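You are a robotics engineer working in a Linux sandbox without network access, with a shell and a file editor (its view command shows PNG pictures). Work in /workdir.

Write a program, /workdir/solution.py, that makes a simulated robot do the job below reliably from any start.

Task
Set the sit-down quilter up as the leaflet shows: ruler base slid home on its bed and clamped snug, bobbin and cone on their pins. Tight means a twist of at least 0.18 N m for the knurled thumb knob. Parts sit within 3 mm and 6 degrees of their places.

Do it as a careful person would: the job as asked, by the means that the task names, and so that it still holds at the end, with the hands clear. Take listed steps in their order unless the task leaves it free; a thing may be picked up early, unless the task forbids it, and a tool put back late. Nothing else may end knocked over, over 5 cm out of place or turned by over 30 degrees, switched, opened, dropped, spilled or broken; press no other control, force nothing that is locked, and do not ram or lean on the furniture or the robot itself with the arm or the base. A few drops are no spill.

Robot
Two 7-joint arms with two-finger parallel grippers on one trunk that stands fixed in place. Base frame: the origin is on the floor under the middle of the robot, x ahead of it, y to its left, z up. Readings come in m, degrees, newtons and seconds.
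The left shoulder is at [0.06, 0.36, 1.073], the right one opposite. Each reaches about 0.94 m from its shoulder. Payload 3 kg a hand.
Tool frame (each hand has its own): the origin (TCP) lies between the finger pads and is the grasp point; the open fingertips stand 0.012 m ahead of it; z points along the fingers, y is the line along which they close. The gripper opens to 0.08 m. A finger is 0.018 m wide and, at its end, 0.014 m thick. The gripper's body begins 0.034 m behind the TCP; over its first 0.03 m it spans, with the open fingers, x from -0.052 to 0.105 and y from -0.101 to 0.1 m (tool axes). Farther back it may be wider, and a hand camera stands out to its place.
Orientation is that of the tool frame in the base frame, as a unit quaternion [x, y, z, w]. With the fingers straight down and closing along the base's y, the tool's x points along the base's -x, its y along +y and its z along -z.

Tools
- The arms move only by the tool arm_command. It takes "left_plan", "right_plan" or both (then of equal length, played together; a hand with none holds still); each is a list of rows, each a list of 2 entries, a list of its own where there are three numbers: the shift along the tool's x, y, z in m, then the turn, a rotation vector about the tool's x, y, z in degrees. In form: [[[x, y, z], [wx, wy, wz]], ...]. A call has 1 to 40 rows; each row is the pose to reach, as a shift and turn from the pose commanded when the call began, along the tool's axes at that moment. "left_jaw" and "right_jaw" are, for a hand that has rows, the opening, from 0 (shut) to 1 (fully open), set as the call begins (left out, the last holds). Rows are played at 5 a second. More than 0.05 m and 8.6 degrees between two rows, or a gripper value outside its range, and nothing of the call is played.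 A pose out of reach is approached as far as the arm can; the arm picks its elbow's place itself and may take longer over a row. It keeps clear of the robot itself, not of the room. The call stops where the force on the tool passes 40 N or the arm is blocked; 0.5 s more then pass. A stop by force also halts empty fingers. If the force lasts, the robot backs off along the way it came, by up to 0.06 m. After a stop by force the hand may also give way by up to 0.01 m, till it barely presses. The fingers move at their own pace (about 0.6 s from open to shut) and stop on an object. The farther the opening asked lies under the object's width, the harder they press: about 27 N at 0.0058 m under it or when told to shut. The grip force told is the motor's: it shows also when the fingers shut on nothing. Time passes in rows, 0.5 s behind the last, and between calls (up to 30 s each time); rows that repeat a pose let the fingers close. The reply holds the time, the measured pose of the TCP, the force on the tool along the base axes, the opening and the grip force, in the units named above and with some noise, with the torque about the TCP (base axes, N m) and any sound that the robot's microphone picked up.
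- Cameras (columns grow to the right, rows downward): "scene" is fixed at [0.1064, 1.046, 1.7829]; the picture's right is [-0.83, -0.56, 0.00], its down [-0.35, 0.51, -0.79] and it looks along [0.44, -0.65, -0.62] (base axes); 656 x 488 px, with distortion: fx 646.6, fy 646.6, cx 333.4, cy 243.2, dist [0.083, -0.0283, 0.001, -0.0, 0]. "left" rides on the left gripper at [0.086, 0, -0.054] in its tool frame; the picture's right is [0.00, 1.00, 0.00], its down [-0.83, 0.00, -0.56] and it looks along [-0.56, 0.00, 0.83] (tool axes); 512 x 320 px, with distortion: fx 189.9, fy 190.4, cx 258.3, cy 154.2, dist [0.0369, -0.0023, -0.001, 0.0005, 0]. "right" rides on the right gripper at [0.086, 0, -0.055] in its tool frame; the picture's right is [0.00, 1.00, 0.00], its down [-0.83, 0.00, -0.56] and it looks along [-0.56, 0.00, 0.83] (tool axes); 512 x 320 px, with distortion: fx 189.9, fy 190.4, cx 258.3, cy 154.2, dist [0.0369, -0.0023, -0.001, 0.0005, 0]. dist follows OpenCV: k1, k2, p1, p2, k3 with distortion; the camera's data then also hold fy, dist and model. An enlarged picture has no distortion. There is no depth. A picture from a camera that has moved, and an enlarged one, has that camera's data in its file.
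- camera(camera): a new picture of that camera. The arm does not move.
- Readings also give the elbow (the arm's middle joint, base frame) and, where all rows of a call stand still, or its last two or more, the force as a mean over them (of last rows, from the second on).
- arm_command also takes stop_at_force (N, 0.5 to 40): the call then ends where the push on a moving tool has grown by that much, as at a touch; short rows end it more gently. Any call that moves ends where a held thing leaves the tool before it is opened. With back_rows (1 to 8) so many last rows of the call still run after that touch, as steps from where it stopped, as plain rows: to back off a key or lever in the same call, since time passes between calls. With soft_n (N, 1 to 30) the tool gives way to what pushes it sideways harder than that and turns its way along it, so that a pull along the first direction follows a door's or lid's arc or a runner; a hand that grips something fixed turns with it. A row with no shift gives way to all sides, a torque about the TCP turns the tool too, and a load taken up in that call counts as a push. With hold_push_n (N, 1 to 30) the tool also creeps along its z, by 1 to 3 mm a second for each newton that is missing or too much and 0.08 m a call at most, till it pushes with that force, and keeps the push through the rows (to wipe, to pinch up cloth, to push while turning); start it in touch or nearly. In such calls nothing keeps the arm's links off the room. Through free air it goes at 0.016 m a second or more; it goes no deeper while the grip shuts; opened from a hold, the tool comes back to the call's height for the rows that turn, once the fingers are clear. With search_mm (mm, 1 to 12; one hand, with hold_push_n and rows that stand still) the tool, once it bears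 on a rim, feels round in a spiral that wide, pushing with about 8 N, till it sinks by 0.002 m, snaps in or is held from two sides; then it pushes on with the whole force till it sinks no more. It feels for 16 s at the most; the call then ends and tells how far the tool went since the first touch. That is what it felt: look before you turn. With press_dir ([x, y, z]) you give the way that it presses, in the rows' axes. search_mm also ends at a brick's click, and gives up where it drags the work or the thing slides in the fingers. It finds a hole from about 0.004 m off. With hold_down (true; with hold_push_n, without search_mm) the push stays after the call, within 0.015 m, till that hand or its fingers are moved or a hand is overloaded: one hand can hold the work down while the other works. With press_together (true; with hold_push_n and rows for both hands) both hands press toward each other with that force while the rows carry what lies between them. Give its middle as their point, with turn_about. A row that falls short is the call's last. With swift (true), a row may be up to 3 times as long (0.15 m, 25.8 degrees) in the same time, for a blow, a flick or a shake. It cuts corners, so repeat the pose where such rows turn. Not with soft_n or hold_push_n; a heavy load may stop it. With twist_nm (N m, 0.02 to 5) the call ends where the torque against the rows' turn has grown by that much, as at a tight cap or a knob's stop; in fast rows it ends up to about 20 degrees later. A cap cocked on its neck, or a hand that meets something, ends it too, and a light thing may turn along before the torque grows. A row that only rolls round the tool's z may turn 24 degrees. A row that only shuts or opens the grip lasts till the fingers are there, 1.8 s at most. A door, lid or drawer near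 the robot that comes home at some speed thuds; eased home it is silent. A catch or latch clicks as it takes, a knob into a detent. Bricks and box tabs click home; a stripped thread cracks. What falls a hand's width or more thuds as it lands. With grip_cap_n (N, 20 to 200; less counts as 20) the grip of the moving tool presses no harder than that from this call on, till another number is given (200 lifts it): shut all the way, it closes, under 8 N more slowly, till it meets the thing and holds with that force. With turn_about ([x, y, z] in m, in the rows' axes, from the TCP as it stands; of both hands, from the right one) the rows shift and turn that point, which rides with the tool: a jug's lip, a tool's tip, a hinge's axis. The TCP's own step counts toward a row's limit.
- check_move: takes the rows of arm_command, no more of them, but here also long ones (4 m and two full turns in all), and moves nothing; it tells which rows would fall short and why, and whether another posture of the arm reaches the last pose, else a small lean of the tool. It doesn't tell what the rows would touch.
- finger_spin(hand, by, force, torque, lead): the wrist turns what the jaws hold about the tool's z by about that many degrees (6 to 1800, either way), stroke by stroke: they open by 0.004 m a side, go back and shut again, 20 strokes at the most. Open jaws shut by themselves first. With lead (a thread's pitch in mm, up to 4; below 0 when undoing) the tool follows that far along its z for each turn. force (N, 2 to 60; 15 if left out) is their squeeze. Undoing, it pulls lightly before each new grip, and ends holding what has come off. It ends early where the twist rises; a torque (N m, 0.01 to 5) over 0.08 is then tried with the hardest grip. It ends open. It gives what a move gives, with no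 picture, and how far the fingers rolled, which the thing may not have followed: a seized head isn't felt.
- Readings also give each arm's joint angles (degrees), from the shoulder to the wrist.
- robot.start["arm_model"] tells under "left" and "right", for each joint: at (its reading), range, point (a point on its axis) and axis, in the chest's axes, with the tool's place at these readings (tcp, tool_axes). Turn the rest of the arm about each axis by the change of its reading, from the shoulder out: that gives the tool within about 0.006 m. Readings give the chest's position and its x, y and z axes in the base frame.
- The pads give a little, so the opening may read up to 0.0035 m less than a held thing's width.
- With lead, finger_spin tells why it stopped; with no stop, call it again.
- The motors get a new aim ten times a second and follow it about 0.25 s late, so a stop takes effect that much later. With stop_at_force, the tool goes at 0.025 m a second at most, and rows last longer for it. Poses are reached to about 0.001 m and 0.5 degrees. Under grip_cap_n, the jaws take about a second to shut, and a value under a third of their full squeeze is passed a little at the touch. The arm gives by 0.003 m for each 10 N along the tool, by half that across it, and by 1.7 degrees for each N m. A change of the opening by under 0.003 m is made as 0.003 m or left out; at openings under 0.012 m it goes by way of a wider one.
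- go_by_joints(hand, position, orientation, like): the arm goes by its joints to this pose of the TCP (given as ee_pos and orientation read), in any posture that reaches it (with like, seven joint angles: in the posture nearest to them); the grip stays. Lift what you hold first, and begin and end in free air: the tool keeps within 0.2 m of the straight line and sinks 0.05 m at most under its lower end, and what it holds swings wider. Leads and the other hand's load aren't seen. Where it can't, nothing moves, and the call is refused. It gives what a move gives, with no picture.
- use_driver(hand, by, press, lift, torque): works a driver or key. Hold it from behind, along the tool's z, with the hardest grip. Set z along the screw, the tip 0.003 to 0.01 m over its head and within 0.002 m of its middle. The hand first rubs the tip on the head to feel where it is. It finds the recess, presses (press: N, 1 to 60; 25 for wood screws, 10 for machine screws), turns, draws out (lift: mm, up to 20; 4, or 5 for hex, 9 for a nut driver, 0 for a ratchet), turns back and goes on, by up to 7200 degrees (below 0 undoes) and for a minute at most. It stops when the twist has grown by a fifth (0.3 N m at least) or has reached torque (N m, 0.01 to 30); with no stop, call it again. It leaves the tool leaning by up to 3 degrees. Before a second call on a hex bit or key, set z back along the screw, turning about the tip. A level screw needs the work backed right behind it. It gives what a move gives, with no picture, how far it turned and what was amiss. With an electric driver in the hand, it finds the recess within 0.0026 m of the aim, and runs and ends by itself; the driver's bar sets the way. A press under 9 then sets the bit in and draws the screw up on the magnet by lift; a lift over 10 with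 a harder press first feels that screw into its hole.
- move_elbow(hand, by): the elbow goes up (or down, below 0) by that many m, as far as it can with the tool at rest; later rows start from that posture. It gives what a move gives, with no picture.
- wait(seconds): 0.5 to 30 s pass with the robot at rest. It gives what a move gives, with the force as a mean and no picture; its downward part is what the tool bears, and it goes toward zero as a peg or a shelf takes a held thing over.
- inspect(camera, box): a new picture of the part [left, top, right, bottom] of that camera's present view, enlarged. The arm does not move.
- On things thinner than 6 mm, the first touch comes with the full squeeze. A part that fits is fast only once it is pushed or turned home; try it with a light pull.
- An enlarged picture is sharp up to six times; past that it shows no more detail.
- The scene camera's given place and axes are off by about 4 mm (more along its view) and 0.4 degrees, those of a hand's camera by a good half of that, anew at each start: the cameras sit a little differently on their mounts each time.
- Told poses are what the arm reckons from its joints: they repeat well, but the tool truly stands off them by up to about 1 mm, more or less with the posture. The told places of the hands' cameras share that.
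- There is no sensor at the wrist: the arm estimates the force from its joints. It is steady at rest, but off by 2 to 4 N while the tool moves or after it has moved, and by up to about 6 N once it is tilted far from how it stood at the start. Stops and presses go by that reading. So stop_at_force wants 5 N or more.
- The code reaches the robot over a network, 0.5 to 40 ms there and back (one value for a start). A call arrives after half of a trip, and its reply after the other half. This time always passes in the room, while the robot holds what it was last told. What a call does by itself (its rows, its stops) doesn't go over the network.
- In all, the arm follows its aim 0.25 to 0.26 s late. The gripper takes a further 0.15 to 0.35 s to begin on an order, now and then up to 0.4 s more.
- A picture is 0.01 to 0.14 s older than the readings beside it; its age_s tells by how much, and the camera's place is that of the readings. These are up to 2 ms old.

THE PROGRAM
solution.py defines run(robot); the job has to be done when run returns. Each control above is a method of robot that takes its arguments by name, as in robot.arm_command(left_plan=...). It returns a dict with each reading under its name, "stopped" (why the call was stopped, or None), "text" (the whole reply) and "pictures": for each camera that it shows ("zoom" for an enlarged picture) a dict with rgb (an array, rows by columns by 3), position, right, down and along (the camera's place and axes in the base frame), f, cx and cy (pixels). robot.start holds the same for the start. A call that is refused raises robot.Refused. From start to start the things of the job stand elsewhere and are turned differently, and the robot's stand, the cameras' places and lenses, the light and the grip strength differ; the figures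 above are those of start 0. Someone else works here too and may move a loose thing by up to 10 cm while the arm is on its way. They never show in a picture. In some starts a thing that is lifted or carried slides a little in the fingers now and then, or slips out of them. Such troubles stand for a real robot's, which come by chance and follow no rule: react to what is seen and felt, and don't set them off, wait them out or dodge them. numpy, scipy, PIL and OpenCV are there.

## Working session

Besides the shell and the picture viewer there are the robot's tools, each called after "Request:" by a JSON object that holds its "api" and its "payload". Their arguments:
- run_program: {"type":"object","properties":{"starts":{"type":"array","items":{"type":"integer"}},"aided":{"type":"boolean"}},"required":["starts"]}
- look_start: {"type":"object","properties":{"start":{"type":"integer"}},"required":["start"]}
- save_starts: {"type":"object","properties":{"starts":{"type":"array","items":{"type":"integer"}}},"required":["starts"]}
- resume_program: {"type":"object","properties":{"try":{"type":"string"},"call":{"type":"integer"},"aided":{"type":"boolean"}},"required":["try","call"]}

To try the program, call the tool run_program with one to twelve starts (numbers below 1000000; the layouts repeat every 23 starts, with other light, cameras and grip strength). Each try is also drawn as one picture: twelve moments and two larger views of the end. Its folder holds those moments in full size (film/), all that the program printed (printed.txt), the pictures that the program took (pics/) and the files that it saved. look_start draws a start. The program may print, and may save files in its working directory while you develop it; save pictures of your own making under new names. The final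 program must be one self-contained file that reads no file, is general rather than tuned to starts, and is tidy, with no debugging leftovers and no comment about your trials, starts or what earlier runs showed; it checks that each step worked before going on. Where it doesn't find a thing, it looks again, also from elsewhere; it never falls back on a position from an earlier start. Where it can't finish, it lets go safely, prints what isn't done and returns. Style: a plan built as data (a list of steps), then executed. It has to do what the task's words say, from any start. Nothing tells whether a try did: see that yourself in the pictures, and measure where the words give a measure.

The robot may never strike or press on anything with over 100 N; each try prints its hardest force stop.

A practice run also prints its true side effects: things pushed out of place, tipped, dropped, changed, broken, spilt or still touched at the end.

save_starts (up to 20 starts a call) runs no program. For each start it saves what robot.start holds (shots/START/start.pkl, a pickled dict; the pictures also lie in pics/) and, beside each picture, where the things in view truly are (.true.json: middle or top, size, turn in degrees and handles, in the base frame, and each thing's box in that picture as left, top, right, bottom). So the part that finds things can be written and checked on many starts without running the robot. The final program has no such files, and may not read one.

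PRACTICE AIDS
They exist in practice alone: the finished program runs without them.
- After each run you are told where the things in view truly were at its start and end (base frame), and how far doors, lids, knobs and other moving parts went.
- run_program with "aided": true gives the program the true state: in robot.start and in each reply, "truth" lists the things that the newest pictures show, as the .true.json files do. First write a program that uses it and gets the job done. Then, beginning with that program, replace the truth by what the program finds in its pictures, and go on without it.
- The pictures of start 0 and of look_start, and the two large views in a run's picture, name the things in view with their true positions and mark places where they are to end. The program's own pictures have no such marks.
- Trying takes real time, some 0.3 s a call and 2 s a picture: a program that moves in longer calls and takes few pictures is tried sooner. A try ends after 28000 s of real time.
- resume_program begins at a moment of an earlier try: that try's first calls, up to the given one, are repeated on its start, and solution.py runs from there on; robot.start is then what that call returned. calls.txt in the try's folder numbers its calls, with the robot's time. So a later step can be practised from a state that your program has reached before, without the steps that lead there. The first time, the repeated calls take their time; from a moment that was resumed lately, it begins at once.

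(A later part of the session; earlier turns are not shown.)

```bash
cd /workdir/dev; cat h_handle.py i_base.py
```

```text
# ---------------------------------------------------------------- taking and setting down

class Grip:
    """Where the tool stands in a part's frame, how wide the part is there and how little the grip is liked."""

    def __init__(self, pose, width, cost=0.0):
        self.pose, self.width, self.cost = pose, width, cost
        self.opening = min(max(width + 0.018, 0.036), WIDE_OPEN)


def from_above(width, tips, tilt, at=(0, 0), yaw=0, cost=0.0):
    """A grip whose fingertips go down to the given height; a positive tilt raises the camera."""
    tool = turn(Z, yaw) @ DOWN @ turn(Y, tilt)
    anchor = apply(tool, (-0.006 * np.sin(np.radians(2 * tilt)), 0, 0.012))
    lowest = apply(tool, [(x, 0, 0.012) for x in (-0.009, 0.009)])[:, 2].min()
    return Grip(moved(tool, (at[0] - anchor[0], at[1] - anchor[1], tips - lowest)), width, cost + abs(tilt) / 200)


def across(width, height, tilt, short=0.003, cost=0.0):
    """A grip on a turned part at a height of its axis, with the TCP short of the axis."""
    return Grip(shift(z=height) @ DOWN @ turn(Y, tilt) @ shift(z=-short), width, cost)


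class Goal:
    """A pose for a part.

    lead is the way back from it to where its approach begins, near names the things that it is fitted to,
    and twist is how far it must be possible to turn it there about its axis.
    """

    def __init__(self, pose, lead=0.03 * Z, near=(), twist=0):
        self.pose, self.lead, self.near, self.twist = pose, lead, near, twist

    def path(self, pose, grip):
        at = pose @ grip.pose
        twisted = [pose @ turn(Z, k * self.twist) @ grip.pose for k in (-1, 1, 0) if self.twist]
        return [moved(at, self.lead), at, *twisted, at @ shift(z=-0.04)]


TILTS = (0, 15, -15, 30, -28, 45, -45, 60)
CARRY_GRIPS = {
    BOBBIN: [from_above(0.025, 0.0012, tilt) for tilt in TILTS],
    WASHER: [from_above(0.0218, 0.0008, tilt) for tilt in TILTS[:5]],
    KNOB: [from_above(0.015, KNOB_HEAD + 0.008, tilt) for tilt in TILTS] + [
        across(0.015, 0.037, 70, 0.002), across(0.028, 0.01, 90), across(0.028, 0.01, -90)],
    CONE: [from_above(0.0216, 0.0885, tilt) for tilt in TILTS],
    JAW: [from_above(0.052, 0.0012 - JAW_THICK, tilt, (0, y), yaw, abs(y) * 5)
          for tilt in TILTS[:6] for yaw in (90, -90) for y in (0, -0.02, 0.02)]}


def spins(part, pose):
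    """The poses in which a part looks the same."""
    return [pose @ turn(Z, yaw) for yaw in range(0, 360, 15)] if part.turned else [pose]


def underside(part, pose):
    return min(block.at(pose).bottom for block in part.blocks)


class Handler(Bench):
    """Picks parts up, keeps track of how they sit in the fingers, and sets them down."""

    def roomy(self, paths, cost, *surroundings):
        """Those of the paths that leave the hand room, as (cost, path)."""
        rooms = self.room.hand_room([path[1] for path in paths], *surroundings)
        kept = np.flatnonzero(rooms > 0.003)
        if len(kept):
            rooms[kept] = self.room.hand_room([along(paths[i]) for i in kept], *surroundings).min(1)
        return [(cost + max(1 - room / 0.014, 0), path) for path, room in zip(paths, rooms) if room > 0.003]

    def pick_paths(self, part, grip):
        """Ways in and out, along the fingers or from straight above."""
        found, floor = [], underside(part, self.poses[part])
        for upright in (0, 1):
            paths = []
            for pose in spins(part, self.poses[part]):
                at = pose @ grip.pose
                back = Z if upright else -at[:3, 2]
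                paths.append([moved(at, 0.07 * back), at, moved(at, 0.015 * Z), moved(at, 0.015 * Z + 0.025 * back)])
            found += self.roomy(paths, 0.15 * upright, grip.opening, (part.name,), floor, ("risers",))
        return found

    def put_paths(self, part, grip, goals):
        found = []
        for goal in goals:
            paths = [goal.path(pose, grip) for pose in spins(part, goal.pose)]
            floor = underside(part, goal.pose) if goal.lead[2] > 0.01 else TABLE
            found += self.roomy(paths, 0, grip.width + 0.012, (part.name,), floor, goal.near)
        return found

    def plan(self, part, grips, goals, hands=None):
        """The hand, grip, first posture and paths of the cheapest way to bring a part to a goal, or None."""
        queue, tolls, tries = [], {}, 0
        for grip in grips:
            picks = self.pick_paths(part, grip)
            puts = self.put_paths(part, grip, goals) if picks else []
            for (pick_cost, pick), (put_cost, put), hand in itertools.product(picks, puts, hands or self.hands):
                turning = np.arccos(np.clip((np.sum(pick[1][:3, :3] * put[1][:3, :3]) - 1) / 2, -1, 1))
                reach = sum(abs(path[1][1, 3] - hand.kin.shoulder[1, 3]) for path in (pick, put))
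                cost = grip.cost + pick_cost + put_cost + turning / 5 + reach / 4
                queue.append((cost, len(queue), 0, hand, grip, pick, put))
        heapq.heapify(queue)
        while queue and tries < 16:
            cost, number, checked, hand, grip, pick, put = heapq.heappop(queue)
            if checked < 2:
                path = (pick, put)[checked]
                if (hand, id(path)) not in tolls:
                    tolls[hand, id(path)] = 1 - hand.posture_for(path)[0]
                if tolls[hand, id(path)] < 0.8:
                    heapq.heappush(queue, (cost + tolls[hand, id(path)], number, checked + 1, hand, grip, pick, put))
                continue
            tries += 1
            for way in self.room.ways(pick[-1], put[0], grip.width, apply(inv(grip.pose), part.corners), (part.name,)):
                postures = hand.postures_along(way[1:], put, pick)
                if postures is not None:
                    print("plan", part.name, hand.side, round(cost, 2), tries, len(way), np.round([pick[1][:3, 2], put[1][:3, 2]], 2).tolist())  # dev
                    return hand, grip, postures[0], pick, put
        return None

    def close_in(self, hand, part, grip, lead):
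        """Approaches a part while watching it; tells whether it still lies where it was seen."""
        views = []
        for share_of_way in (1, 0.45):
            pose = self.poses[part]
            if views:
                hand.go(moved(pose @ grip.pose, share_of_way * lead), step=0.02)
            views.append(hand.look(part.centre(pose), 1.3 * part.radius + 0.012))
            pose, share = fit(part.features, pose, views, level(0.006, 0.001, 4), 0.006, self.hiders(part.name))
            certainty = evidence(part.features, pose, views[-1:], 0.0015, self.hiders(part.name))
            print("  close", part.name, round(share, 2), round(certainty, 2), pose[:3, 3] - self.poses[part][:3, 3])  # dev
            if share < 0.35 or certainty < 0.35:
                return False
            upright = part.turned and abs(pose[2, 2]) > 0.9
            self.note(part, frame(self.poses[part][:3, :3], pose[:3, 3]) if upright else pose)
        return True

    def look_again(self, hand, part):
        self.forget(part)
        if not self.search(part, [hand.look(part.centre(self.poses[part]), part.radius + 0.11)], hand):
            self.find(part)

    def pick(self, hand, part, grip, path, posture):
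        """Picks a part up; if it is not where it was seen, finds it again and says no."""
        self.note(part, path[1] @ inv(grip.pose))
        self.stand_by(hand.other)
        hand.travel(path, grip.opening, posture)
        if self.close_in(hand, part, grip, path[0][:3, 3] - path[1][:3, 3]) and self.grasp(hand, part, grip):
            miss = hand.aim[:3, 3] - path[1][:3, 3]
            hand.go(*[moved(pose, miss) for pose in path[2:]], step=0.008)
            self.check_hold(hand)
            return True
        hand.go(path[0], opening=grip.opening)
        self.look_again(hand, part)
        return False

    def fetch(self, part, grips, goals, hands=None):
        """Brings a part to where its approach to a goal begins. Gives the hand and the goal's pose, or None."""
        for _ in range(4):
            move = self.plan(part, grips, goals, hands)
            if not move:
                return None
            hand, grip, posture, pick, put = move
            if self.pick(hand, part, grip, pick, posture):
                hand.carry(put)
                self.check_hold(hand)
                return hand, put[1] @ inv(grip.pose)
        raise Trouble(f"the {part.name} could not be gripped")

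    def grasp(self, hand, part, grip):
        goal = self.poses[part] @ grip.pose
        if hand.slide(goal, step=0.008, stop_at_force=12):
            return False
        hand.settle(goal)
        hand.fingers(0)
        if not -0.004 < hand.gap - grip.width < 0.0015:
            hand.fingers(grip.opening)
            return False
        seat = inv(hand.pose) @ self.poses[part]
        hand.part, hand.width, hand.trail = part, hand.gap, []
        hand.seat = moved(seat, Y * (inv(grip.pose)[1, 3] - seat[1, 3]))
        self.forget(part)
        return True

    def check_hold(self, hand):
        """Looks at how the part sits between the fingers and takes note of any slip."""
        part, pose = hand.part, hand.load
        if not hand.holding:
            raise Trouble(f"the {part.name} has left the fingers")
        if part is BASE:
            return
        view = hand.look(part.centre(pose), 1.3 * part.radius + 0.008)
        features, tool = part.features + part.marks, hand.pose
        kept, share = fit(features, pose, [view], vec(0.0002, 0.0002, 0.0002, 0.2, 0.2, 0.2), 0.001, about=tool)
        slid, slid_share = fit(features, pose, [view], vec(0.002, 0.0003, 0.002, 0.5, 4, 0.5), 0.005, about=tool)
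        print("  hold", part.name, *[f"{s:.2f} {np.round((apply(inv(tool), part.centre(p)) - part.centre(hand.seat)) * 1000, 1)} {np.round(rotation_to(hand.seat, inv(tool) @ p) @ hand.seat[:3, :3].T, 1)}" for s, p in ((share, kept), (slid_share, slid))])  # dev
        hand.seat = inv(tool) @ (slid if slid_share > share + 0.15 else kept)

    def sight(self, hand, features, pose, points, freedom, skip):
        """Refines the pose of something near a hand, from both sides and past what the hand holds."""
        start, views, points = hand.aim, [], apply(pose, points)
        hiders = self.hiders(*skip)
        for side in (-1, 1):
            for aside, back in ((0.05, 0.015), (0.035, 0.03), (0.03, 0.06), (0.03, 0.09), (0.02, 0.12)):
                station = start @ shift(0, side * aside, -back)
                load = [block.at(station @ hand.seat) for block in hand.part.blocks]
                eye = apply(station, hand.mount[:3, 3])
                if not any(block.hides(eye, points).any() for block in load + hiders) and hand.just_ahead([station], 0.15):
                    hand.go(station, step=0.02)
                    views.append(hand.look(points.mean(0), 0.02 + norm(points[0] - points[-1]) / 2))
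                    views[-1].hiders += load
                    hand.go(start, step=0.02)
                    break
        seen, share = fit(features, pose, views, freedom, 0.004, hiders, frame(pose[:3, :3], points[0]))
        print("  sight", len(views), round(share, 2), np.round((apply(seen @ inv(pose), points[0]) - points[0]) * 1000, 1), np.round(rotation_to(pose, seen), 2))  # dev
        return seen if share > 0.35 else pose

    def release(self, hand, back=0.04):
        """Opens the fingers, draws the hand back and notes where the part was left."""
        part, pose = hand.part, hand.load
        hand.fingers(hand.width + 0.012)
        hand.part = None
        self.note(part, pose)
        hand.go(hand.aim @ shift(z=-back), step=0.012)

    def put_down(self, hand, pose):
        """Lowers the held part on to its support and lets it go."""
        goal = pose @ inv(hand.seat)
        hand.go(moved(goal, 0.008 * Z), step=0.012)
        hand.slide(moved(goal, -0.0006 * Z), step=0.002, stop_at_force=8)
        self.release(hand)

    def confirm(self, hand, part, pose, tolerance):
        """Checks that a part which was let go is seen at a pose, from where the hand stands or from the front."""
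        point, hiders = part.centre(pose), self.hiders(part.name)
        eyes = [point + self.machine[:3, :3] @ (-0.13, y, z) for z in (0.1, 0.16) for y in (0, 0.06, -0.06)]
        for again in (False, True):
            if not again or self.face(hand, point, eyes):
                view = hand.look(point, 1.3 * part.radius + 0.012)
                seen, share = fit(part.features, pose, [view], level(0.002, 0.001, 4, 4), 0.005, hiders)
                certainty = evidence(part.features, seen, [view], 0.0015, hiders)
                print("  confirm", part.name, round(share, 2), round(certainty, 2), np.round((part.centre(seen) - point) * 1000, 1), np.round(rotation_to(pose, seen), 1))  # dev
                if min(share, certainty) > 0.3 and norm(part.centre(seen) - point) < tolerance:
                    return seen
        self.forget(part)
        raise Trouble(f"the {part.name} is not seen in its place")

    def recover(self):
        """Empties the hands after a mishap: what they still hold goes back the way it came."""
        for hand in self.hands:
            if hand.holding:
                hand.hop_along(hand.trail[::-1])
                self.put_down(hand, self.poses[hand.part])
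            elif hand.part:
                self.poses[hand.part] = shift(*hand.part.centre(hand.load)[:2], TABLE) @ hand.part.stances[0][0]
                hand.part = None
            back = hand.aim @ shift(z=-0.04)
            here, there = self.room.hand_room([hand.aim, back], hand.gap)
            if here < min(there, 0.01):
                hand.slide(back, step=0.01, stop_at_force=15)


# ---------------------------------------------------------------- the ruler base

ROD_GRIPS = [Grip(aimed((0.005, -0.0476, STUD[2]), Z, side * X), 0.027) for side in (-1, 1)]
EDGE_GRIP = Grip(shift(-0.057, -0.028, PLATE / 2) @ turn(Z, 10) @ aimed((0, 0, 0), X, -Y), PLATE)
# How far off the bed's end the base is: before it goes on, where the hand lets go of it, and at home.
OFF_BED, HALF_ON, HOME = 0.155, 0.01, -0.0346


class BaseFitter(Handler):
    """Turns the ruler base over and slides it on to the bed."""

    def on_bed(self, y, x=0.0, z=0.0):
        return self.machine @ shift(x, y, BED_TOP + z)

    def edge_path(self, base):
        at = base @ EDGE_GRIP.pose
        return [at @ shift(z=-0.05), at, moved(at, 0.05 * Z)]

    def flip_postures(self, base):
        """Postures that lift the base and roll it over while it hangs, so that its weight cannot twist it."""
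        path = self.edge_path(base)
        start, end = (self.on_bed(y, 0, 0.003) @ EDGE_GRIP.pose for y in (OFF_BED, HALF_ON))
        hanging = self.machine @ on_plane(-0.08, 0.24, 0.22, 70) @ aimed((0, 0, 0), X, Y) @ turn(X, 72)
        halfway = self.machine @ on_plane(-0.08, 0.19, BED_TOP + 0.006, 45) @ frame(EDGE_GRIP.pose[:3, :3])
        stations = [path[-1], hanging, hanging @ turn(Z, 90), hanging @ turn(Z, 180), halfway, start]
        way = [pose for a, b in zip(stations, stations[1:]) for pose in between(a, b, 0.05, 18)]
        return self.left.postures_along(way, [start, end], path)

    def bring_to_edge(self):
        """Lays the upturned base over the table's edge, where its plate can be gripped."""
        places = [self.machine @ on_plane(self.table_front - 0.021, y, PLATE, yaw) @ turn(X, 180)
                  @ shift(*-EDGE_GRIP.pose[:2, 3]) for y in (0.22, 0.25, 0.28) for yaw in (55, 50, 60, 45, 70)]
        if any(np.less(apart(place, self.poses[BASE]), (0.008, 6)).all() for place in places):
            return
        for place in places:
            room = self.room.clearance(apply(place, BASE.corners), 0, (BASE.name, "table"))
            if room > 0.01 and self.flip_postures(place) is not None:
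                fetched = self.fetch(BASE, ROD_GRIPS, [Goal(place)], [self.left])
                if fetched:
                    self.put_down(*fetched)
                    self.left.go(moved(self.left.aim, 0.11 * Z))
                    return self.look_again(self.left, BASE)
        raise Trouble("the ruler base cannot be brought to the table's edge")

    def turn_over(self):
        """Takes the base by its edge and brings it, right side up, before the bed's free end."""
        hand, path = self.left, self.edge_path(self.poses[BASE])
        postures = self.flip_postures(self.poses[BASE])
        if postures is None:
            raise Trouble("the left arm cannot turn the ruler base over")
        hand.travel(path, EDGE_GRIP.opening, postures[0])
        if not self.grasp(hand, BASE, EDGE_GRIP):
            hand.go(path[0])
            self.forget(BASE)
            raise Trouble("the ruler base's edge could not be gripped")
        hand.go(path[2], step=0.008)
        hand.hop_along(postures[2:])
        self.check_hold(hand)

    def sight_plate(self, base, freedom):
        """Looks down on the bed and gives the base's pose. While the bed is bare, renews the machine's pose too."""
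        hand, middle = self.right, apply(self.machine, (0, 0, BED_TOP))
        eyes = apply(self.machine, [(-0.13, -0.06, 0.4), (-0.17, -0.1, 0.4), (-0.2, -0.14, 0.38), (-0.2, -0.06, 0.3)])
        if not self.face(hand, middle, eyes):
            raise Trouble("the right hand cannot look at the bed")
        views = [hand.look(apply(base, BASE.middle), 0.14), hand.look(middle, 0.07)]
        hiders = [block.at(self.left.pose) for block in self.left.finger_blocks() + [CAMERA]] + self.hiders(BASE.name)
        if self.left.holding:
            machine, share = fit([NEEDLE_PLATE], self.machine, views, level(0.004), 0.005)
            print("  needle", round(share, 2), self.on_machine(machine)[:3, 3] * 1000)  # dev
            if share > 0.5:
                self.place_machine(machine)
        seen, share = fit([PLATE_TOP], base, views, freedom, 0.008, hiders, shift(*apply(base, EDGE_GRIP.pose[:3, 3])))
        print("  plate", round(share, 2), apply(inv(base), seen[:3, 3]) * 1000, rotation_to(base, seen), self.on_machine(seen)[:3, 3] * 1000)  # dev
        if share < 0.4:
            raise Trouble("the ruler base is not seen at the bed")
        return seen

    def slide_on(self):
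        """Slides the held base along the bed until it rests there."""
        hand = self.left
        for x, z in ((0.0005, 0.0012), (0.0015, 0.002), (0.0015, 0), (-0.0005, 0.003)):
            seen = self.sight_plate(hand.load, level(0.006, 0.0005, 4, 0.3))
            if not np.less(apart(seen, hand.load), (0.0015, 0.8)).all():
                hand.seat = inv(hand.pose) @ seen
            start, *way = (pose @ inv(hand.seat) for pose in (
                self.on_bed(OFF_BED, x, z + 0.002), self.on_bed(0.128, x, z + 0.002), self.on_bed(0.118, x, z),
                self.on_bed(HALF_ON, x, z), self.on_bed(HALF_ON)))
            hand.go(start, step=0.01)
            hand.settle(start)
            if not hand.slide(*way, step=0.005, stop_at_force=12) or self.on_machine(hand.load)[1, 3] < HALF_ON + 0.02:
                return self.let_go_of_plate()
            hand.go(moved(hand.aim, (start[1, 3] - hand.aim[1, 3]) * Y), start, step=0.008)
        raise Trouble("the ruler base does not go on to the bed")

    def let_go_of_plate(self):
        hand, pose = self.left, self.left.load
        hand.fingers(0.024)
        hand.part = None
        self.note(BASE, pose)
        hand.go(moved(hand.aim, self.machine[:3, :3] @ (-0.05, 0.005, 0)), step=0.012)

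    def put_base_on(self):
        self.locate(BASE)
        self.bring_to_edge()
        self.turn_over()
        self.slide_on()
        self.stand_by(self.right)

    def push_home(self):
        """Pushes the base along the bed by its shut end until its slot meets the needle plate."""
        def pusher(y, z=0.0):
            return self.on_bed(y + SHUT_END + 0.009, 0, z) @ turn(Y, -tilt) @ aimed((0, 0, 0.005), -Z, Y)

        hand, begin = self.left, self.on_machine(self.poses[BASE])[1, 3] + 0.015
        for tilt in (0, 20, 35, 50):
            path = [pusher(begin, 0.04), pusher(begin), pusher(HOME), pusher(HOME + 0.01), pusher(HOME + 0.01, 0.05)]
            if hand.posture_for(path)[0] > 0.5:
                break
        self.stand_by(self.right)
        hand.travel(path, 0)
        hand.go(path[1])
        hand.slide(pusher(HOME + 0.004), step=0.005, stop_at_force=12)
        hand.slide(pusher(HOME - 0.004), step=0.001, stop_at_force=7)
        reached = max(self.on_machine(hand.pose)[1, 3] - SHUT_END - 0.009, HOME)
        hand.go(pusher(reached + 0.01), pusher(reached + 0.01, 0.05))
        self.note(BASE, self.on_bed(reached))
        self.stand_by(hand)
        self.check_home()

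    def check_home(self):
        seen = self.sight_plate(self.poses[BASE], level(0.004, 0, 1))
        self.note(BASE, seen)
        if norm(apply(inv(self.on_bed(HOME)), seen[:3, 3])) > 0.002:
            raise Trouble("the ruler base is not home")
```

```bash
cd /workdir/dev; cat j_clamp.py k_job.py; cat sim.py x0.py y0.py rs.sh mk.sh tr.sh last.sh
```

```text
# ---------------------------------------------------------------- the clamp

class Fitting:
    """How a part goes on to the stud.

    entry is its pose as it meets the stud's tip, in the base's axes. It is pushed on to the given depth,
    and is well on from the depth called enough. It may be twisted so far either way to ease it.
    """

    def __init__(self, entry, grips, depth, enough, twist):
        self.entry, self.grips, self.depth, self.enough, self.twist = entry, grips, depth, enough, twist


THREAD_START, THREAD_END, THREAD_PITCH = 0.018, 0.0254, 0.00125
FITTINGS = {
    JAW: Fitting(aimed((-JAW_THICK, 0.002, 0.025), -X, -Y),
                 [from_above(0.052, 0.002 - JAW_THICK, tilt, (0, y), -90, 10 * abs(y + 0.01) + tilt / 150)
                  for tilt in (-10, -20, -28) for y in (-0.01, 0, -0.02)], 0.039, 0.032, 0),
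    WASHER: Fitting(aimed((0, 0, 0), -X, Z),
                    [from_above(0.0218, 0.0008, tilt, cost=tilt / 150) for tilt in (-10, -20, -28)], 0.0135, 0.011, 8),
    KNOB: Fitting(aimed((-KNOB_LENGTH, 0, 0), X, -Z),
                  [Grip(shift(0.004) @ across(0.028, 0.01, tilt, 0).pose, 0.028, cost)
                   for tilt, cost in ((133, 0), (125, 0.1))], THREAD_START, 0.015, 18)}
# A thumb knob that holds this twist (N m) in so many strokes running is tight; the pads slip soon after.
TWIST, TIGHT_STROKES, MOST_STROKES = 0.3, 5, 140


class ClampFitter(BaseFitter):
    """Puts jaw, washer and knob on the ruler base's stud and tightens the knob."""

    def on_stud(self, part, base, depth):
        return base @ shift(*STUD) @ shift(depth) @ FITTINGS[part].entry

    def stud_goal(self, part):
        fitting, base = FITTINGS[part], self.on_bed(HOME)
        return Goal(self.on_stud(part, base, fitting.depth - 0.004), -(fitting.depth + 0.014) * base[:3, 0],
                    (BASE.name, "machine"), fitting.twist)

    def push_on(self, hand, pose):
        """Pushes the held part on to the stud; where it misses, tries a little higher and lower."""
        part, start = hand.part, hand.aim
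        spin = frame((inv(self.stud_goal(part).pose) @ pose)[:3, :3])
        for height in (0.0004, 0.002, -0.0014, 0.0036, -0.003):
            base = self.sight(hand, ROD_ENDS, self.poses[BASE], [STUD, GUIDE], level(0.003, 0.001, 0.3), (BASE.name,))
            self.note(BASE, base)
            self.check_hold(hand)

            def tool(depth, rise=0.0, twist=0.0):
                seat = self.on_stud(part, moved(base, (height + rise) * Z), depth) @ turn(Z, twist) @ spin
                return seat @ inv(hand.seat)

            depth = self.feel_along(hand, tool, FITTINGS[part])
            if depth >= FITTINGS[part].enough:
                hand.go(tool(depth - 0.0005, -0.0012))
                self.release(hand)
                if part is not JAW: roll_of(self, hand, part.name)  # dev
                return self.confirm(hand, part, self.on_stud(part, base, depth), 0.006)
            hand.go(tool(-0.008), start, step=0.003)
        raise Trouble(f"the {part.name} does not go on to the stud")

    def feel_along(self, hand, tool, fitting):
        """Advances step by step, easing the part where it catches; tells how deep it went freely.

        The loose base tips under a light push, so a catch shows only as a small, steady force.
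        """
        def push_at(depth):
            stopped = hand.slide(tool(depth, rise), step=0.001, stop_at_force=8)
            if not hand.holding:
                raise Trouble(f"the {hand.part.name} has left the fingers")
            return np.inf if stopped else -hand.read("mean force") @ self.machine[:3, 0]

        hand.go(tool(-0.008), step=0.008)
        hand.settle(tool(-0.008))
        rise, catches, free_depth = 0.0, 0, 0.0
        unloaded = min(np.median([push_at(depth) for depth in (-0.005, -0.003, -0.001)]), 5)
        for depth in np.linspace(0.0015, fitting.depth, int(fitting.depth / 0.0022) + 2):
            push = push_at(depth) - unloaded
            print("   feel", round(depth * 1000, 1), round(push, 1), np.round(hand.read("mean force"), 1))  # dev
            if push < 3.5:
                free_depth = depth
            elif depth >= fitting.enough + 0.002 or catches == 2 + int(depth / 0.009):
                return free_depth
            else:
                rise, catches = 0.0007, catches + 1
                hand.slide(*[tool(depth, rise, k * fitting.twist) for k in (-1, 1, 0)], degrees=5)
        return free_depth

    def strokes(self):
        """The hand, and its pose for a depth and a twist, that turn the knob farthest in one stroke."""
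        base = self.poses[BASE] @ shift(0, min(HOME + 0.001 - self.on_machine(self.poses[BASE])[1, 3], 0) - 0.0003)
        knob = self.on_stud(KNOB, base, THREAD_END)
        hands = sorted(self.hands, key=lambda hand: norm(hand.pose[:3, 3] - knob[:3, 3]))
        for hand, twist, grip in itertools.product(hands, (25, 18, 10), FITTINGS[KNOB].grips):
            goal = Goal(knob, -0.008 * base[:3, 0], (BASE.name,), twist)
            paths = sorted(self.put_paths(KNOB, grip, [goal]), key=lambda option: apart(hand.pose, option[1][1])[1])
            for _, path in paths:
                if hand.posture_for(path[-1:] + path)[0] > 0.15:
                    return hand, grip, twist, path
        raise Trouble("no hand can turn the knob")

    def tighten(self):
        """Screws the knob on stroke by stroke until it is finger tight."""
        hand, grip, twist, path = self.strokes()
        knob, opening = path[1] @ inv(grip.pose), grip.width + 0.008

        def stroke(first, last, depth, gain):
            return [knob @ shift(z=depth + k * gain - THREAD_END) @ turn(Z, first + k * (last - first)) @ grip.pose
                    for k in np.linspace(0, 1, int(abs(last - first) / 6) + 2)]

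        self.stand_by(hand.other)
        hand.travel(path[-1:] + path, grip.opening)
        hand.go(*stroke(0, -twist, THREAD_START, 0), step=0.008, stop_at_force=15)
        depth, held = THREAD_START, 0
        for count in range(MOST_STROKES):
            hand.aim = moved(hand.aim, 0.3 * (hand.pose[:3, 3] - hand.aim[:3, 3]))
            forth = stroke(-twist, twist, depth, 0.0006)
            hand.send(forth[:1] * 6, 0)
            if abs(hand.gap - grip.width) > 0.004:
                break
            felt = hand.send(forth[1:], twist_nm=TWIST)
            held = held + 1 if felt else 0
            print("   stroke", count, held, round(depth * 1000, 1), hand.read("force"), hand.read("wrist_torque"), hand.read("grasp_force"))  # dev
            if felt:
                hand.slide(forth[-1], degrees=5)
            if held == TIGHT_STROKES:
                break
            depth = min(depth + THREAD_PITCH * twist / 180, THREAD_END)
            hand.send([hand.aim] * 6 + stroke(twist, -twist, depth, 0), opening)
        hand.fingers(opening)
        hand.go(path[1], path[-1], step=0.012)
        self.note(KNOB, knob)
        roll_of(self, hand, "tight")  # dev
        if held < TIGHT_STROKES:
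            raise Trouble("the knob does not come tight")
        self.confirm(hand, KNOB, knob, 0.0025)


# ---------------------------------------------------------------- the job

# For each pin: the seat under it, its length and its outlines.
PIN_OF = {BOBBIN: (BOBBIN_SEAT, BOBBIN_PIN_LENGTH, BOBBIN_PIN), CONE: (CONE_SEAT, CONE_PIN_LENGTH, CONE_PIN)}
# Where parts may wait (the machine's frame), and how they are set down there.
BESIDE_MACHINE = grid((-0.2, -0.02, 0.02), (-0.55, -0.45, 0.02), (0, 0, 1))
BEFORE_MACHINE = grid((-0.22, -0.12, 0.02), (-0.2, 0.02, 0.02), (0, 0, 1))
BEYOND_BED = grid((-0.17, -0.11, 0.03), (0.16, 0.33, 0.04), (0, 0, 1))
PARKED = {CONE: UPRIGHT, BOBBIN: UPRIGHT, WASHER: UPRIGHT,
          KNOB: [turn(Z, yaw) @ KNOB_LYING for yaw in (0, -35, 35, -70, 70)],
          JAW: [on_plane(0, 0, JAW_THICK, yaw) for yaw in (-90, -130, -50)]}
WORK_SPACE = Block((-0.4, -0.3, 0.04), (0.15, 0.45, 0.3))


class Job(ClampFitter):
    """The steps of the leaflet, and the moving of parts that stand in their way."""

    def use(self, part):
        """The grips and the goal with which a part is fitted."""
        if part in FITTINGS:
            return FITTINGS[part].grips, [self.stud_goal(part)]
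        seat, length, _ = PIN_OF[part]
        return CARRY_GRIPS[part], [Goal(self.machine @ shift(*seat), (length + 0.015) * Z, ("pins",))]

    def handy(self, part, pose):
        """Whether a part at this pose is out of the way and can be fitted from there once the base is on."""
        if WORK_SPACE.distance(apply(self.on_machine(pose), part.corners)).min() < 0:
            return False
        poses, things = dict(self.poses), dict(self.room.things)
        self.note(BASE, self.on_bed(HOME))
        self.note(part, pose)
        move = self.plan(part, *self.use(part))
        self.poses, self.room.things = poses, things
        return move is not None

    def free_spots(self, part):
        """Spots on the table, well apart from each other, the clearest and nearest first."""
        base_is_on = bool(self.poses[BASE][2, 2] > 0)
        points = apply(self.machine, np.vstack([BESIDE_MACHINE, BEFORE_MACHINE] + [BEYOND_BED] * base_is_on))
        room = self.room.clearance(points[:, None] + 0.01 * Z, part.radius, (part.name, "table"))
        costs = 8 * np.maximum(0.06 - room, 0) + 0.5 * norm(points - self.poses[part][:3, 3], axis=1)
        spots = []
        for index in np.argsort(costs):
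            if room[index] > 0.015 and all(norm(points[index] - spot) > 0.05 for spot in spots):
                spots.append(points[index])
        return spots

    def make_handy(self, part):
        """Moves a part, if need be, to a spot from where it can be fitted; tells whether it lies at one."""
        self.locate(part)
        if self.handy(part, self.poses[part]):
            return True
        for spot in self.free_spots(part):
            poses = [frame(self.machine[:3, :3], spot) @ rest for rest in PARKED[part]]
            goals = [Goal(pose) for pose in poses if self.handy(part, pose)]
            fetched = goals and self.fetch(part, CARRY_GRIPS[part], goals)
            if fetched:
                self.put_down(*fetched)
                return True
        return False

    def clear_the_way(self):
        """Moves the tall parts out of the work space, and others from where the base would shut them in."""
        for part in (CONE, KNOB, BOBBIN, JAW, WASHER):
            if not self.make_handy(part) and part in (CONE, KNOB):
                raise Trouble(f"the {part.name} cannot be moved out of the way")

    def mount(self, part):
        self.locate(part)
        fetched = self.fetch(part, *self.use(part)) or self.make_handy(part) and self.fetch(part, *self.use(part))
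        if not fetched:
            raise Trouble(f"no hand can bring the {part.name} to its place")
        (self.push_on if part in FITTINGS else self.lower_on)(*fetched)

    def lower_on(self, hand, pose):
        """Lowers the held part over its pin; where it lands on the pin's tip, feels for the bore."""
        part, start = hand.part, hand.aim
        seat, length, outlines = PIN_OF[part]
        for _ in range(3):
            machine = self.sight(hand, outlines, self.machine, [seat, seat + length * Z], level(0.003, 0.001), ("pins",))
            self.check_hold(hand)
            place = frame(pose[:3, :3], apply(machine, seat))
            goal = place @ inv(hand.seat)
            hand.go(moved(goal, (length + 0.004) * Z), step=0.008)
            hand.settle(hand.aim)
            hand.slide(moved(goal, -0.0006 * Z), step=0.002, stop_at_force=8)
            if hand.holding and hand.pose[2, 3] > goal[2, 3] + 0.003:
                hand.send([hand.aim] * 10, hold_push_n=8, search_mm=5, press_dir=(-hand.aim[2, :3]).tolist())
            print("   lowered", (hand.load[:3, 3] - place[:3, 3]) * 1000)  # dev
            if hand.holding and hand.pose[2, 3] < goal[2, 3] + 0.003:
                self.release(hand)
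                return self.confirm(hand, part, place, 0.003)
            hand.go(moved(hand.aim, (start[2, 3] - hand.aim[2, 3]) * Z), start, step=0.008)
        raise Trouble(f"the {part.name} does not go on to its pin")

    def stand_clear(self):
        for hand in self.hands:
            self.stand_by(hand)


PLAN = [
    ("find the machine and its parts", Job.take_stock),
    ("clear the way", Job.clear_the_way),
    ("put the ruler base on the bed", Job.put_base_on),
    ("slide the ruler base home", Job.push_home),
    ("put the clamp jaw on its rods", Job.mount, JAW),
    ("put the washer on the stud", Job.mount, WASHER),
    ("put the knob on the stud", Job.mount, KNOB),
    ("tighten the knob", Job.tighten),
    ("put the bobbin on its pin", Job.mount, BOBBIN),
    ("put the cone on its pin", Job.mount, CONE),
    ("take the hands clear", Job.stand_clear),
]
TRIES = 4


def attempt(job, action, *arguments):
    """Carries out an action; gives what went wrong, or None."""
    try:
        action(job, *arguments)
    except Trouble as trouble:
        print("TROUBLE", trouble)  # dev
        return trouble
    return None


def run(robot):
    job = Job(robot)
    for number, (name, *step) in enumerate(PLAN):
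        print("STEP", name); save(job, f"step{number}")  # dev
        for _ in range(TRIES):
            trouble = attempt(job, *step)
            if not trouble:
                break
            attempt(job, Job.recover)
        else:
            attempt(job, Job.stand_clear)
            print(f"Stopped: {trouble}. Not done: {'; '.join(name for name, *_ in PLAN[number:])}.")
            return
    print("The quilter is set up.")
"""offline kinematic dry run: python3 sim.py 0 1 r5 ..."""
exec(open('/workdir/dev/g.py').read())
import time,io,contextlib,traceback
SURVEY=pickle.load(open('/workdir/dev/survey.pkl','rb'))
class Fake:
    class Refused(Exception): pass
    def __init__(s,start): s.start=start; s.r=dict(start); s.n=0; s.width={}; s.cmd={}; s.worst=[]; s.hops=0; s.long=0
    def put(s,h,q,gap=None):
        P=s.J.__dict__[h].kin.tool(q)[0]
        s.r.update({h+'_ee_pos':P[:3,3],h+'_orientation':Rotation.from_matrix(P[:3,:3]).as_quat(),h+'_joint angles':q,h+'_mean force':[0,0,0]})
    def arm_command(s,**k):
        s.n+=1; h='left' if 'left_plan' in k else 'right'; H=s.J.__dict__[h]; A=H.aim
        poses=[A@shift(*r[0])@turn(r[1],1) for r in k[h+'_plan']]
        q=H.kin.follow(H.joints,poses+poses[-1:])[0]
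        if H.kin.margin(q).min()<0: s.worst.append(('LIMIT',s.step,round(H.kin.margin(q).min(),1)))
        s.put(h,q[-1])
        if h+'_jaw' in k: s.r[h+'_finger_gap']=k[h+'_jaw']*0.08 or s.width[h]
        return dict(s.r,stopped='twist' if 'twist_nm' in k else None)
    def go_by_joints(s,hand,like,**k):
        s.n+=1; H=s.J.__dict__[hand]; q=np.linspace(H.joints,like,12); s.hops+=1
        if H.part:
            T=H.kin.tool(q); s.long=max(s.long,placed(T@H.seat,H.part.corners)[...,2].min(1).max()-TABLE)
        room=H.transit_room(q) if not H.part else np.minimum(np.minimum(H.arm_room(q),H.room.hand_room(T,H.gap)),H.room.clearance(placed(T@H.seat,H.part.corners),0))
        if room.min()<0.003: s.worst.append(('NEAR',s.step,H.part and H.part.name,round(room.min()*1000)))
        s.put(hand,np.array(like)); return dict(s.r,stopped=None)
class Dry(Job):
    def close_in(s,hand,part,grip,lead): return True
    def check_hold(s,hand): pass
    def confirm(s,*a): pass
    def look_again(s,*a): pass
    def find(s,part): s.note(part,s.poses[part])
    def grasp(s,hand,part,grip): hand.robot.width[hand.side]=grip.width; hand.robot.picks.append(part.name[-4:]+hand.side[0].upper()); return Job.grasp(s,hand,part,grip)
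Hand.look=lambda *a: types.SimpleNamespace(hiders=[])
def fit(f,pose,*a,**k): return pose,1.0
def layout(key):
    rnd=key.startswith('r'); rng=np.random.default_rng(int(key.lstrip('r'))); s=int(key.lstrip('r'))%12
    S=SURVEY[s]; T=S['T']; M=on_plane(*S['M'][:2,3],TABLE,yaw_of(S['M']))
    c=lambda k:np.array(T[k]['centre']); jy=T['jaw']['yaw']
    P={BASE:shift(*c('base')[:2],TABLE)@turn(Z,T['base']['yaw']-90)@BASE.stances[0][0],JAW:on_plane(*c('jaw')[:2],TABLE+0.026,jy),WASHER:shift(*c('washer')[:2],TABLE+0.016),
       KNOB:shift(*c('knob')[:2],TABLE+0.008),BOBBIN:shift(*c('bobbin')[:2],TABLE),CONE:shift(*c('cone')[:2],TABLE),BOARD:on_plane(*(c('knob')[:2]+0.0685*unit(c('jaw')[:2]-c('knob')[:2])),TABLE,jy)}
    if rnd:
        M2=on_plane(rng.choice([.78,.78,.83,.88]),rng.choice([0,.056,.107,.157,.208,.26,.309]),TABLE)
        P={k:M2@inv(M)@v for k,v in P.items()}; M=M2
    return s,M,P,(rng if rnd else None)
def make(key):
    s,M,P,rng=layout(key)
    R=Fake(pickle.load(open(f'/workdir/shots/{s}/start.pkl','rb'))); J=Dry(R); R.J=J; R.picks=[]
    J.place_machine(M); J.table_front=TABLE_FRONT; J.room.table_front=M[0,3]+TABLE_FRONT
    for p in (CONE,BOBBIN) if rng else (): del P[p]
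    for p,v in P.items(): J.note(p,v)
    J.room.things['risers']=[b.at(P[BOARD]) for b in RISERS]
    for p in (CONE,BOBBIN) if rng else ():
        while True:
            x=apply(M,(rng.uniform(-.235,.1),rng.uniform(-.56,.1 if p is BOBBIN else -.13),0))
            if J.room.clearance(x[None,None]+np.array([0.01,0.1 if p is BOBBIN else 0.25,0.1])[:,None]*Z,0,('table',))[0]>p.radius+0.015: break
        J.note(p,shift(*x))
    for h in J.hands: R.put(h.side,h.joints)
    return R,J
if __name__=='__main__':
  for key in sys.argv[1:]:
    R,J=make(key); t=time.time(); out=io.StringIO(); res='ok'
    where='M(%.2f,%.2f) '%tuple(J.machine[:2,3])+' '.join('%s(%d,%d)'%(p.name[:3],*J.on_machine(J.poses[p])[:2,3]*1000) for p in (BOBBIN,CONE))
    with contextlib.redirect_stdout(out):
        for n,(name,*step) in enumerate(PLAN):
            if n==0: continue
            R.step=n; print('STEP',name)
            try: step[0](J,*step[1:])
            except Trouble as e: res=f'FAIL {n} {e}'; break
            except Exception: res=traceback.format_exc(); break
    open(f'/tmp/sim_{key}.txt','w').write(out.getvalue())
    print(key,where,res,'%ds'%(time.time()-t),'calls',R.n,'high %.2f'%R.long,' '.join(R.picks),R.worst[:4] or '',flush=True)
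import pickle
def viewpose(point,az,el,dist,roll=0):
    d=turn(Z,az)[:3,:3]@vec(np.cos(np.radians(el)),0,-np.sin(np.radians(el)))
    return aimed(point-dist*d,d,turn(Z,az)[:3,:3]@Y)@turn(Z,roll)@inv(NOMINAL_MOUNT)
def up(P,h): return moved(P,h*Z)
def scenezoom(J,point,r):
    p=J.left.robot.start['pictures']['scene']; d=point-p['position']
    u=p['cx']+p['f']*(d@p['right'])/(d@p['along']); v=p['cy']+p['f']*(d@p['down'])/(d@p['along']); w=p['f']*r/(d@p['along'])
    J.left.call('inspect',camera='scene',box=[int(max(0,u-1.34*w)),int(max(0,v-w)),int(min(655,u+1.34*w)),int(min(487,v+w))])
def save(J,name='state'):
    r=J.left.robot
    extra={k:v for k,v in J.__dict__.items() if k not in('room','hands','left','right','poses','views')}
    pickle.dump(dict(start=r.start,room={k:[(b.half,b.corner,b.pose) for b in v] for k,v in J.room.things.items()},front=J.room.table_front,extra=extra,poses={p.name:P for p,P in J.poses.items()},
        hands=[dict(mount=h.mount,aim=h.aim,seat=h.seat,trail=h.trail[-40:],width=h.width,part=h.part and h.part.name) for h in J.hands]),open(name+'.pkl','wb'))
    print('SAVED',name,'at call',r.n)
def restore(robot,cls,path):
    S=pickle.load(open(f'/workdir/runs/{path}.pkl','rb')); now=dict(robot.start); robot.start=S['start']
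    J=cls(robot); J.left.readings.update(now); J.room.things={k:[Block(-h,h,c,p) for h,c,p in v] for k,v in S['room'].items()}; J.room.table_front=S['front']; J.__dict__.update(S['extra'])
    names={p.name:p for p in LOOSE+[BOARD]}
    J.poses={names[k]:v for k,v in S['poses'].items()}
    for h,d in zip(J.hands,S['hands']): h.__dict__.update(d); h.part=names.get(d['part'])
    return J
def roll_of(J,hand,tag):
    B=J.poses[BASE]; P=J.on_stud(JAW,B,0.039); hid=[b.at(B) for b in PLATE_BLOCKS]
    v=hand.look(JAW.centre(P),0.06); s=P
    for k in range(2): s,sh=fit(JAW.features,s,[v],level(0.004,0.003,3,8),0.005,hid)
    print('ROLL',tag,round(sh,2),(s[:3,3]-P[:3,3])*1000,rotation_to(P,s))
def resume_run(path, first):
    def run(robot):
        job = restore(robot, Job, path)
        Job0 = globals()['Job']; globals()['Job'] = lambda robot: job
        for n in ('take_stock','recover','stand_clear'): setattr(globals()['Job'], n, getattr(Job0, n))
        del PLAN[:first]
        global save
        s0 = save; save = lambda J, name: s0(J, f"step{int(name[4:]) + first}")
        run0(robot)
    return run
run0 = run
#!/bin/bash
# rs.sh NNN_startX step [extra files] : build a program that resumes from that step
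cd /workdir/dev; echo "run = resume_run('$1/step$2', $2)" > /tmp/z.py; ./mk.sh x0.py y0.py "${@:3}" /tmp/z.py; grep "SAVED step$2" ../runs/$1/trace.txt; head -1 ../runs/$1/calls.txt
#!/bin/bash
cd /workdir/dev; cat [a-z]_*.py "$@" logrob.py > ../solution.py; python3 -m py_compile ../solution.py
#!/bin/bash
# tr.sh [dir] : trace without the plain moves, runs of plans, poor matches, strokes
d=${1:-$(ls -d /workdir/runs/*_start* | tail -1)}; grep -E -v "^\[|^SAVED|torque grew" $d/trace.txt | awk '
function flush(){ if(n)print p" (x"n")"; n=0; if(m)print "    ("m" poor matches)"; m=0; if(f!="")print "   feel"f; f=""; if(s!="")print "   strokes "s; s=""}
/^plan/{p=$0;n++;next} /^ +match/{if($NF<0.4){m++;next}} /^ +feel/{f=f" "$3; next} /^ +stroke/{s=s $3; next} {flush(); print} END{flush()}' | cut -c1-${W:-150}; grep -E 'STOP|REFUSED' $d/trace.txt | grep -v twist_nm | sed -E 's/ M\[.*STOP stopped/ /' | cut -c1-170
#!/bin/bash
# last.sh [n pics] [cols] : montage of the last n zooms of the newest run
cd /workdir/dev; python3 - "$@" <<'P'
import sys,glob,devlib as D,os
a=sys.argv[1:]; n=int(a[0]) if a else 6; cols=int(a[1]) if len(a)>1 else 3
d=a[2] if len(a)>2 else sorted(glob.glob('/workdir/runs/*_start*'))[-1]
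L=D.readlog(d); z=[(i,r['pictures']['zoom']['rgb']) for i,(nm,k,r) in enumerate(L) if nm=='inspect'][-n:]
import cv2
z=[(i,p if p.shape[1]==512 else cv2.resize(p,(430,320),interpolation=cv2.INTER_AREA)) for i,p in z]
print(d,[i for i,_ in z]); D.show([p for _,p in z],cols)
P
```

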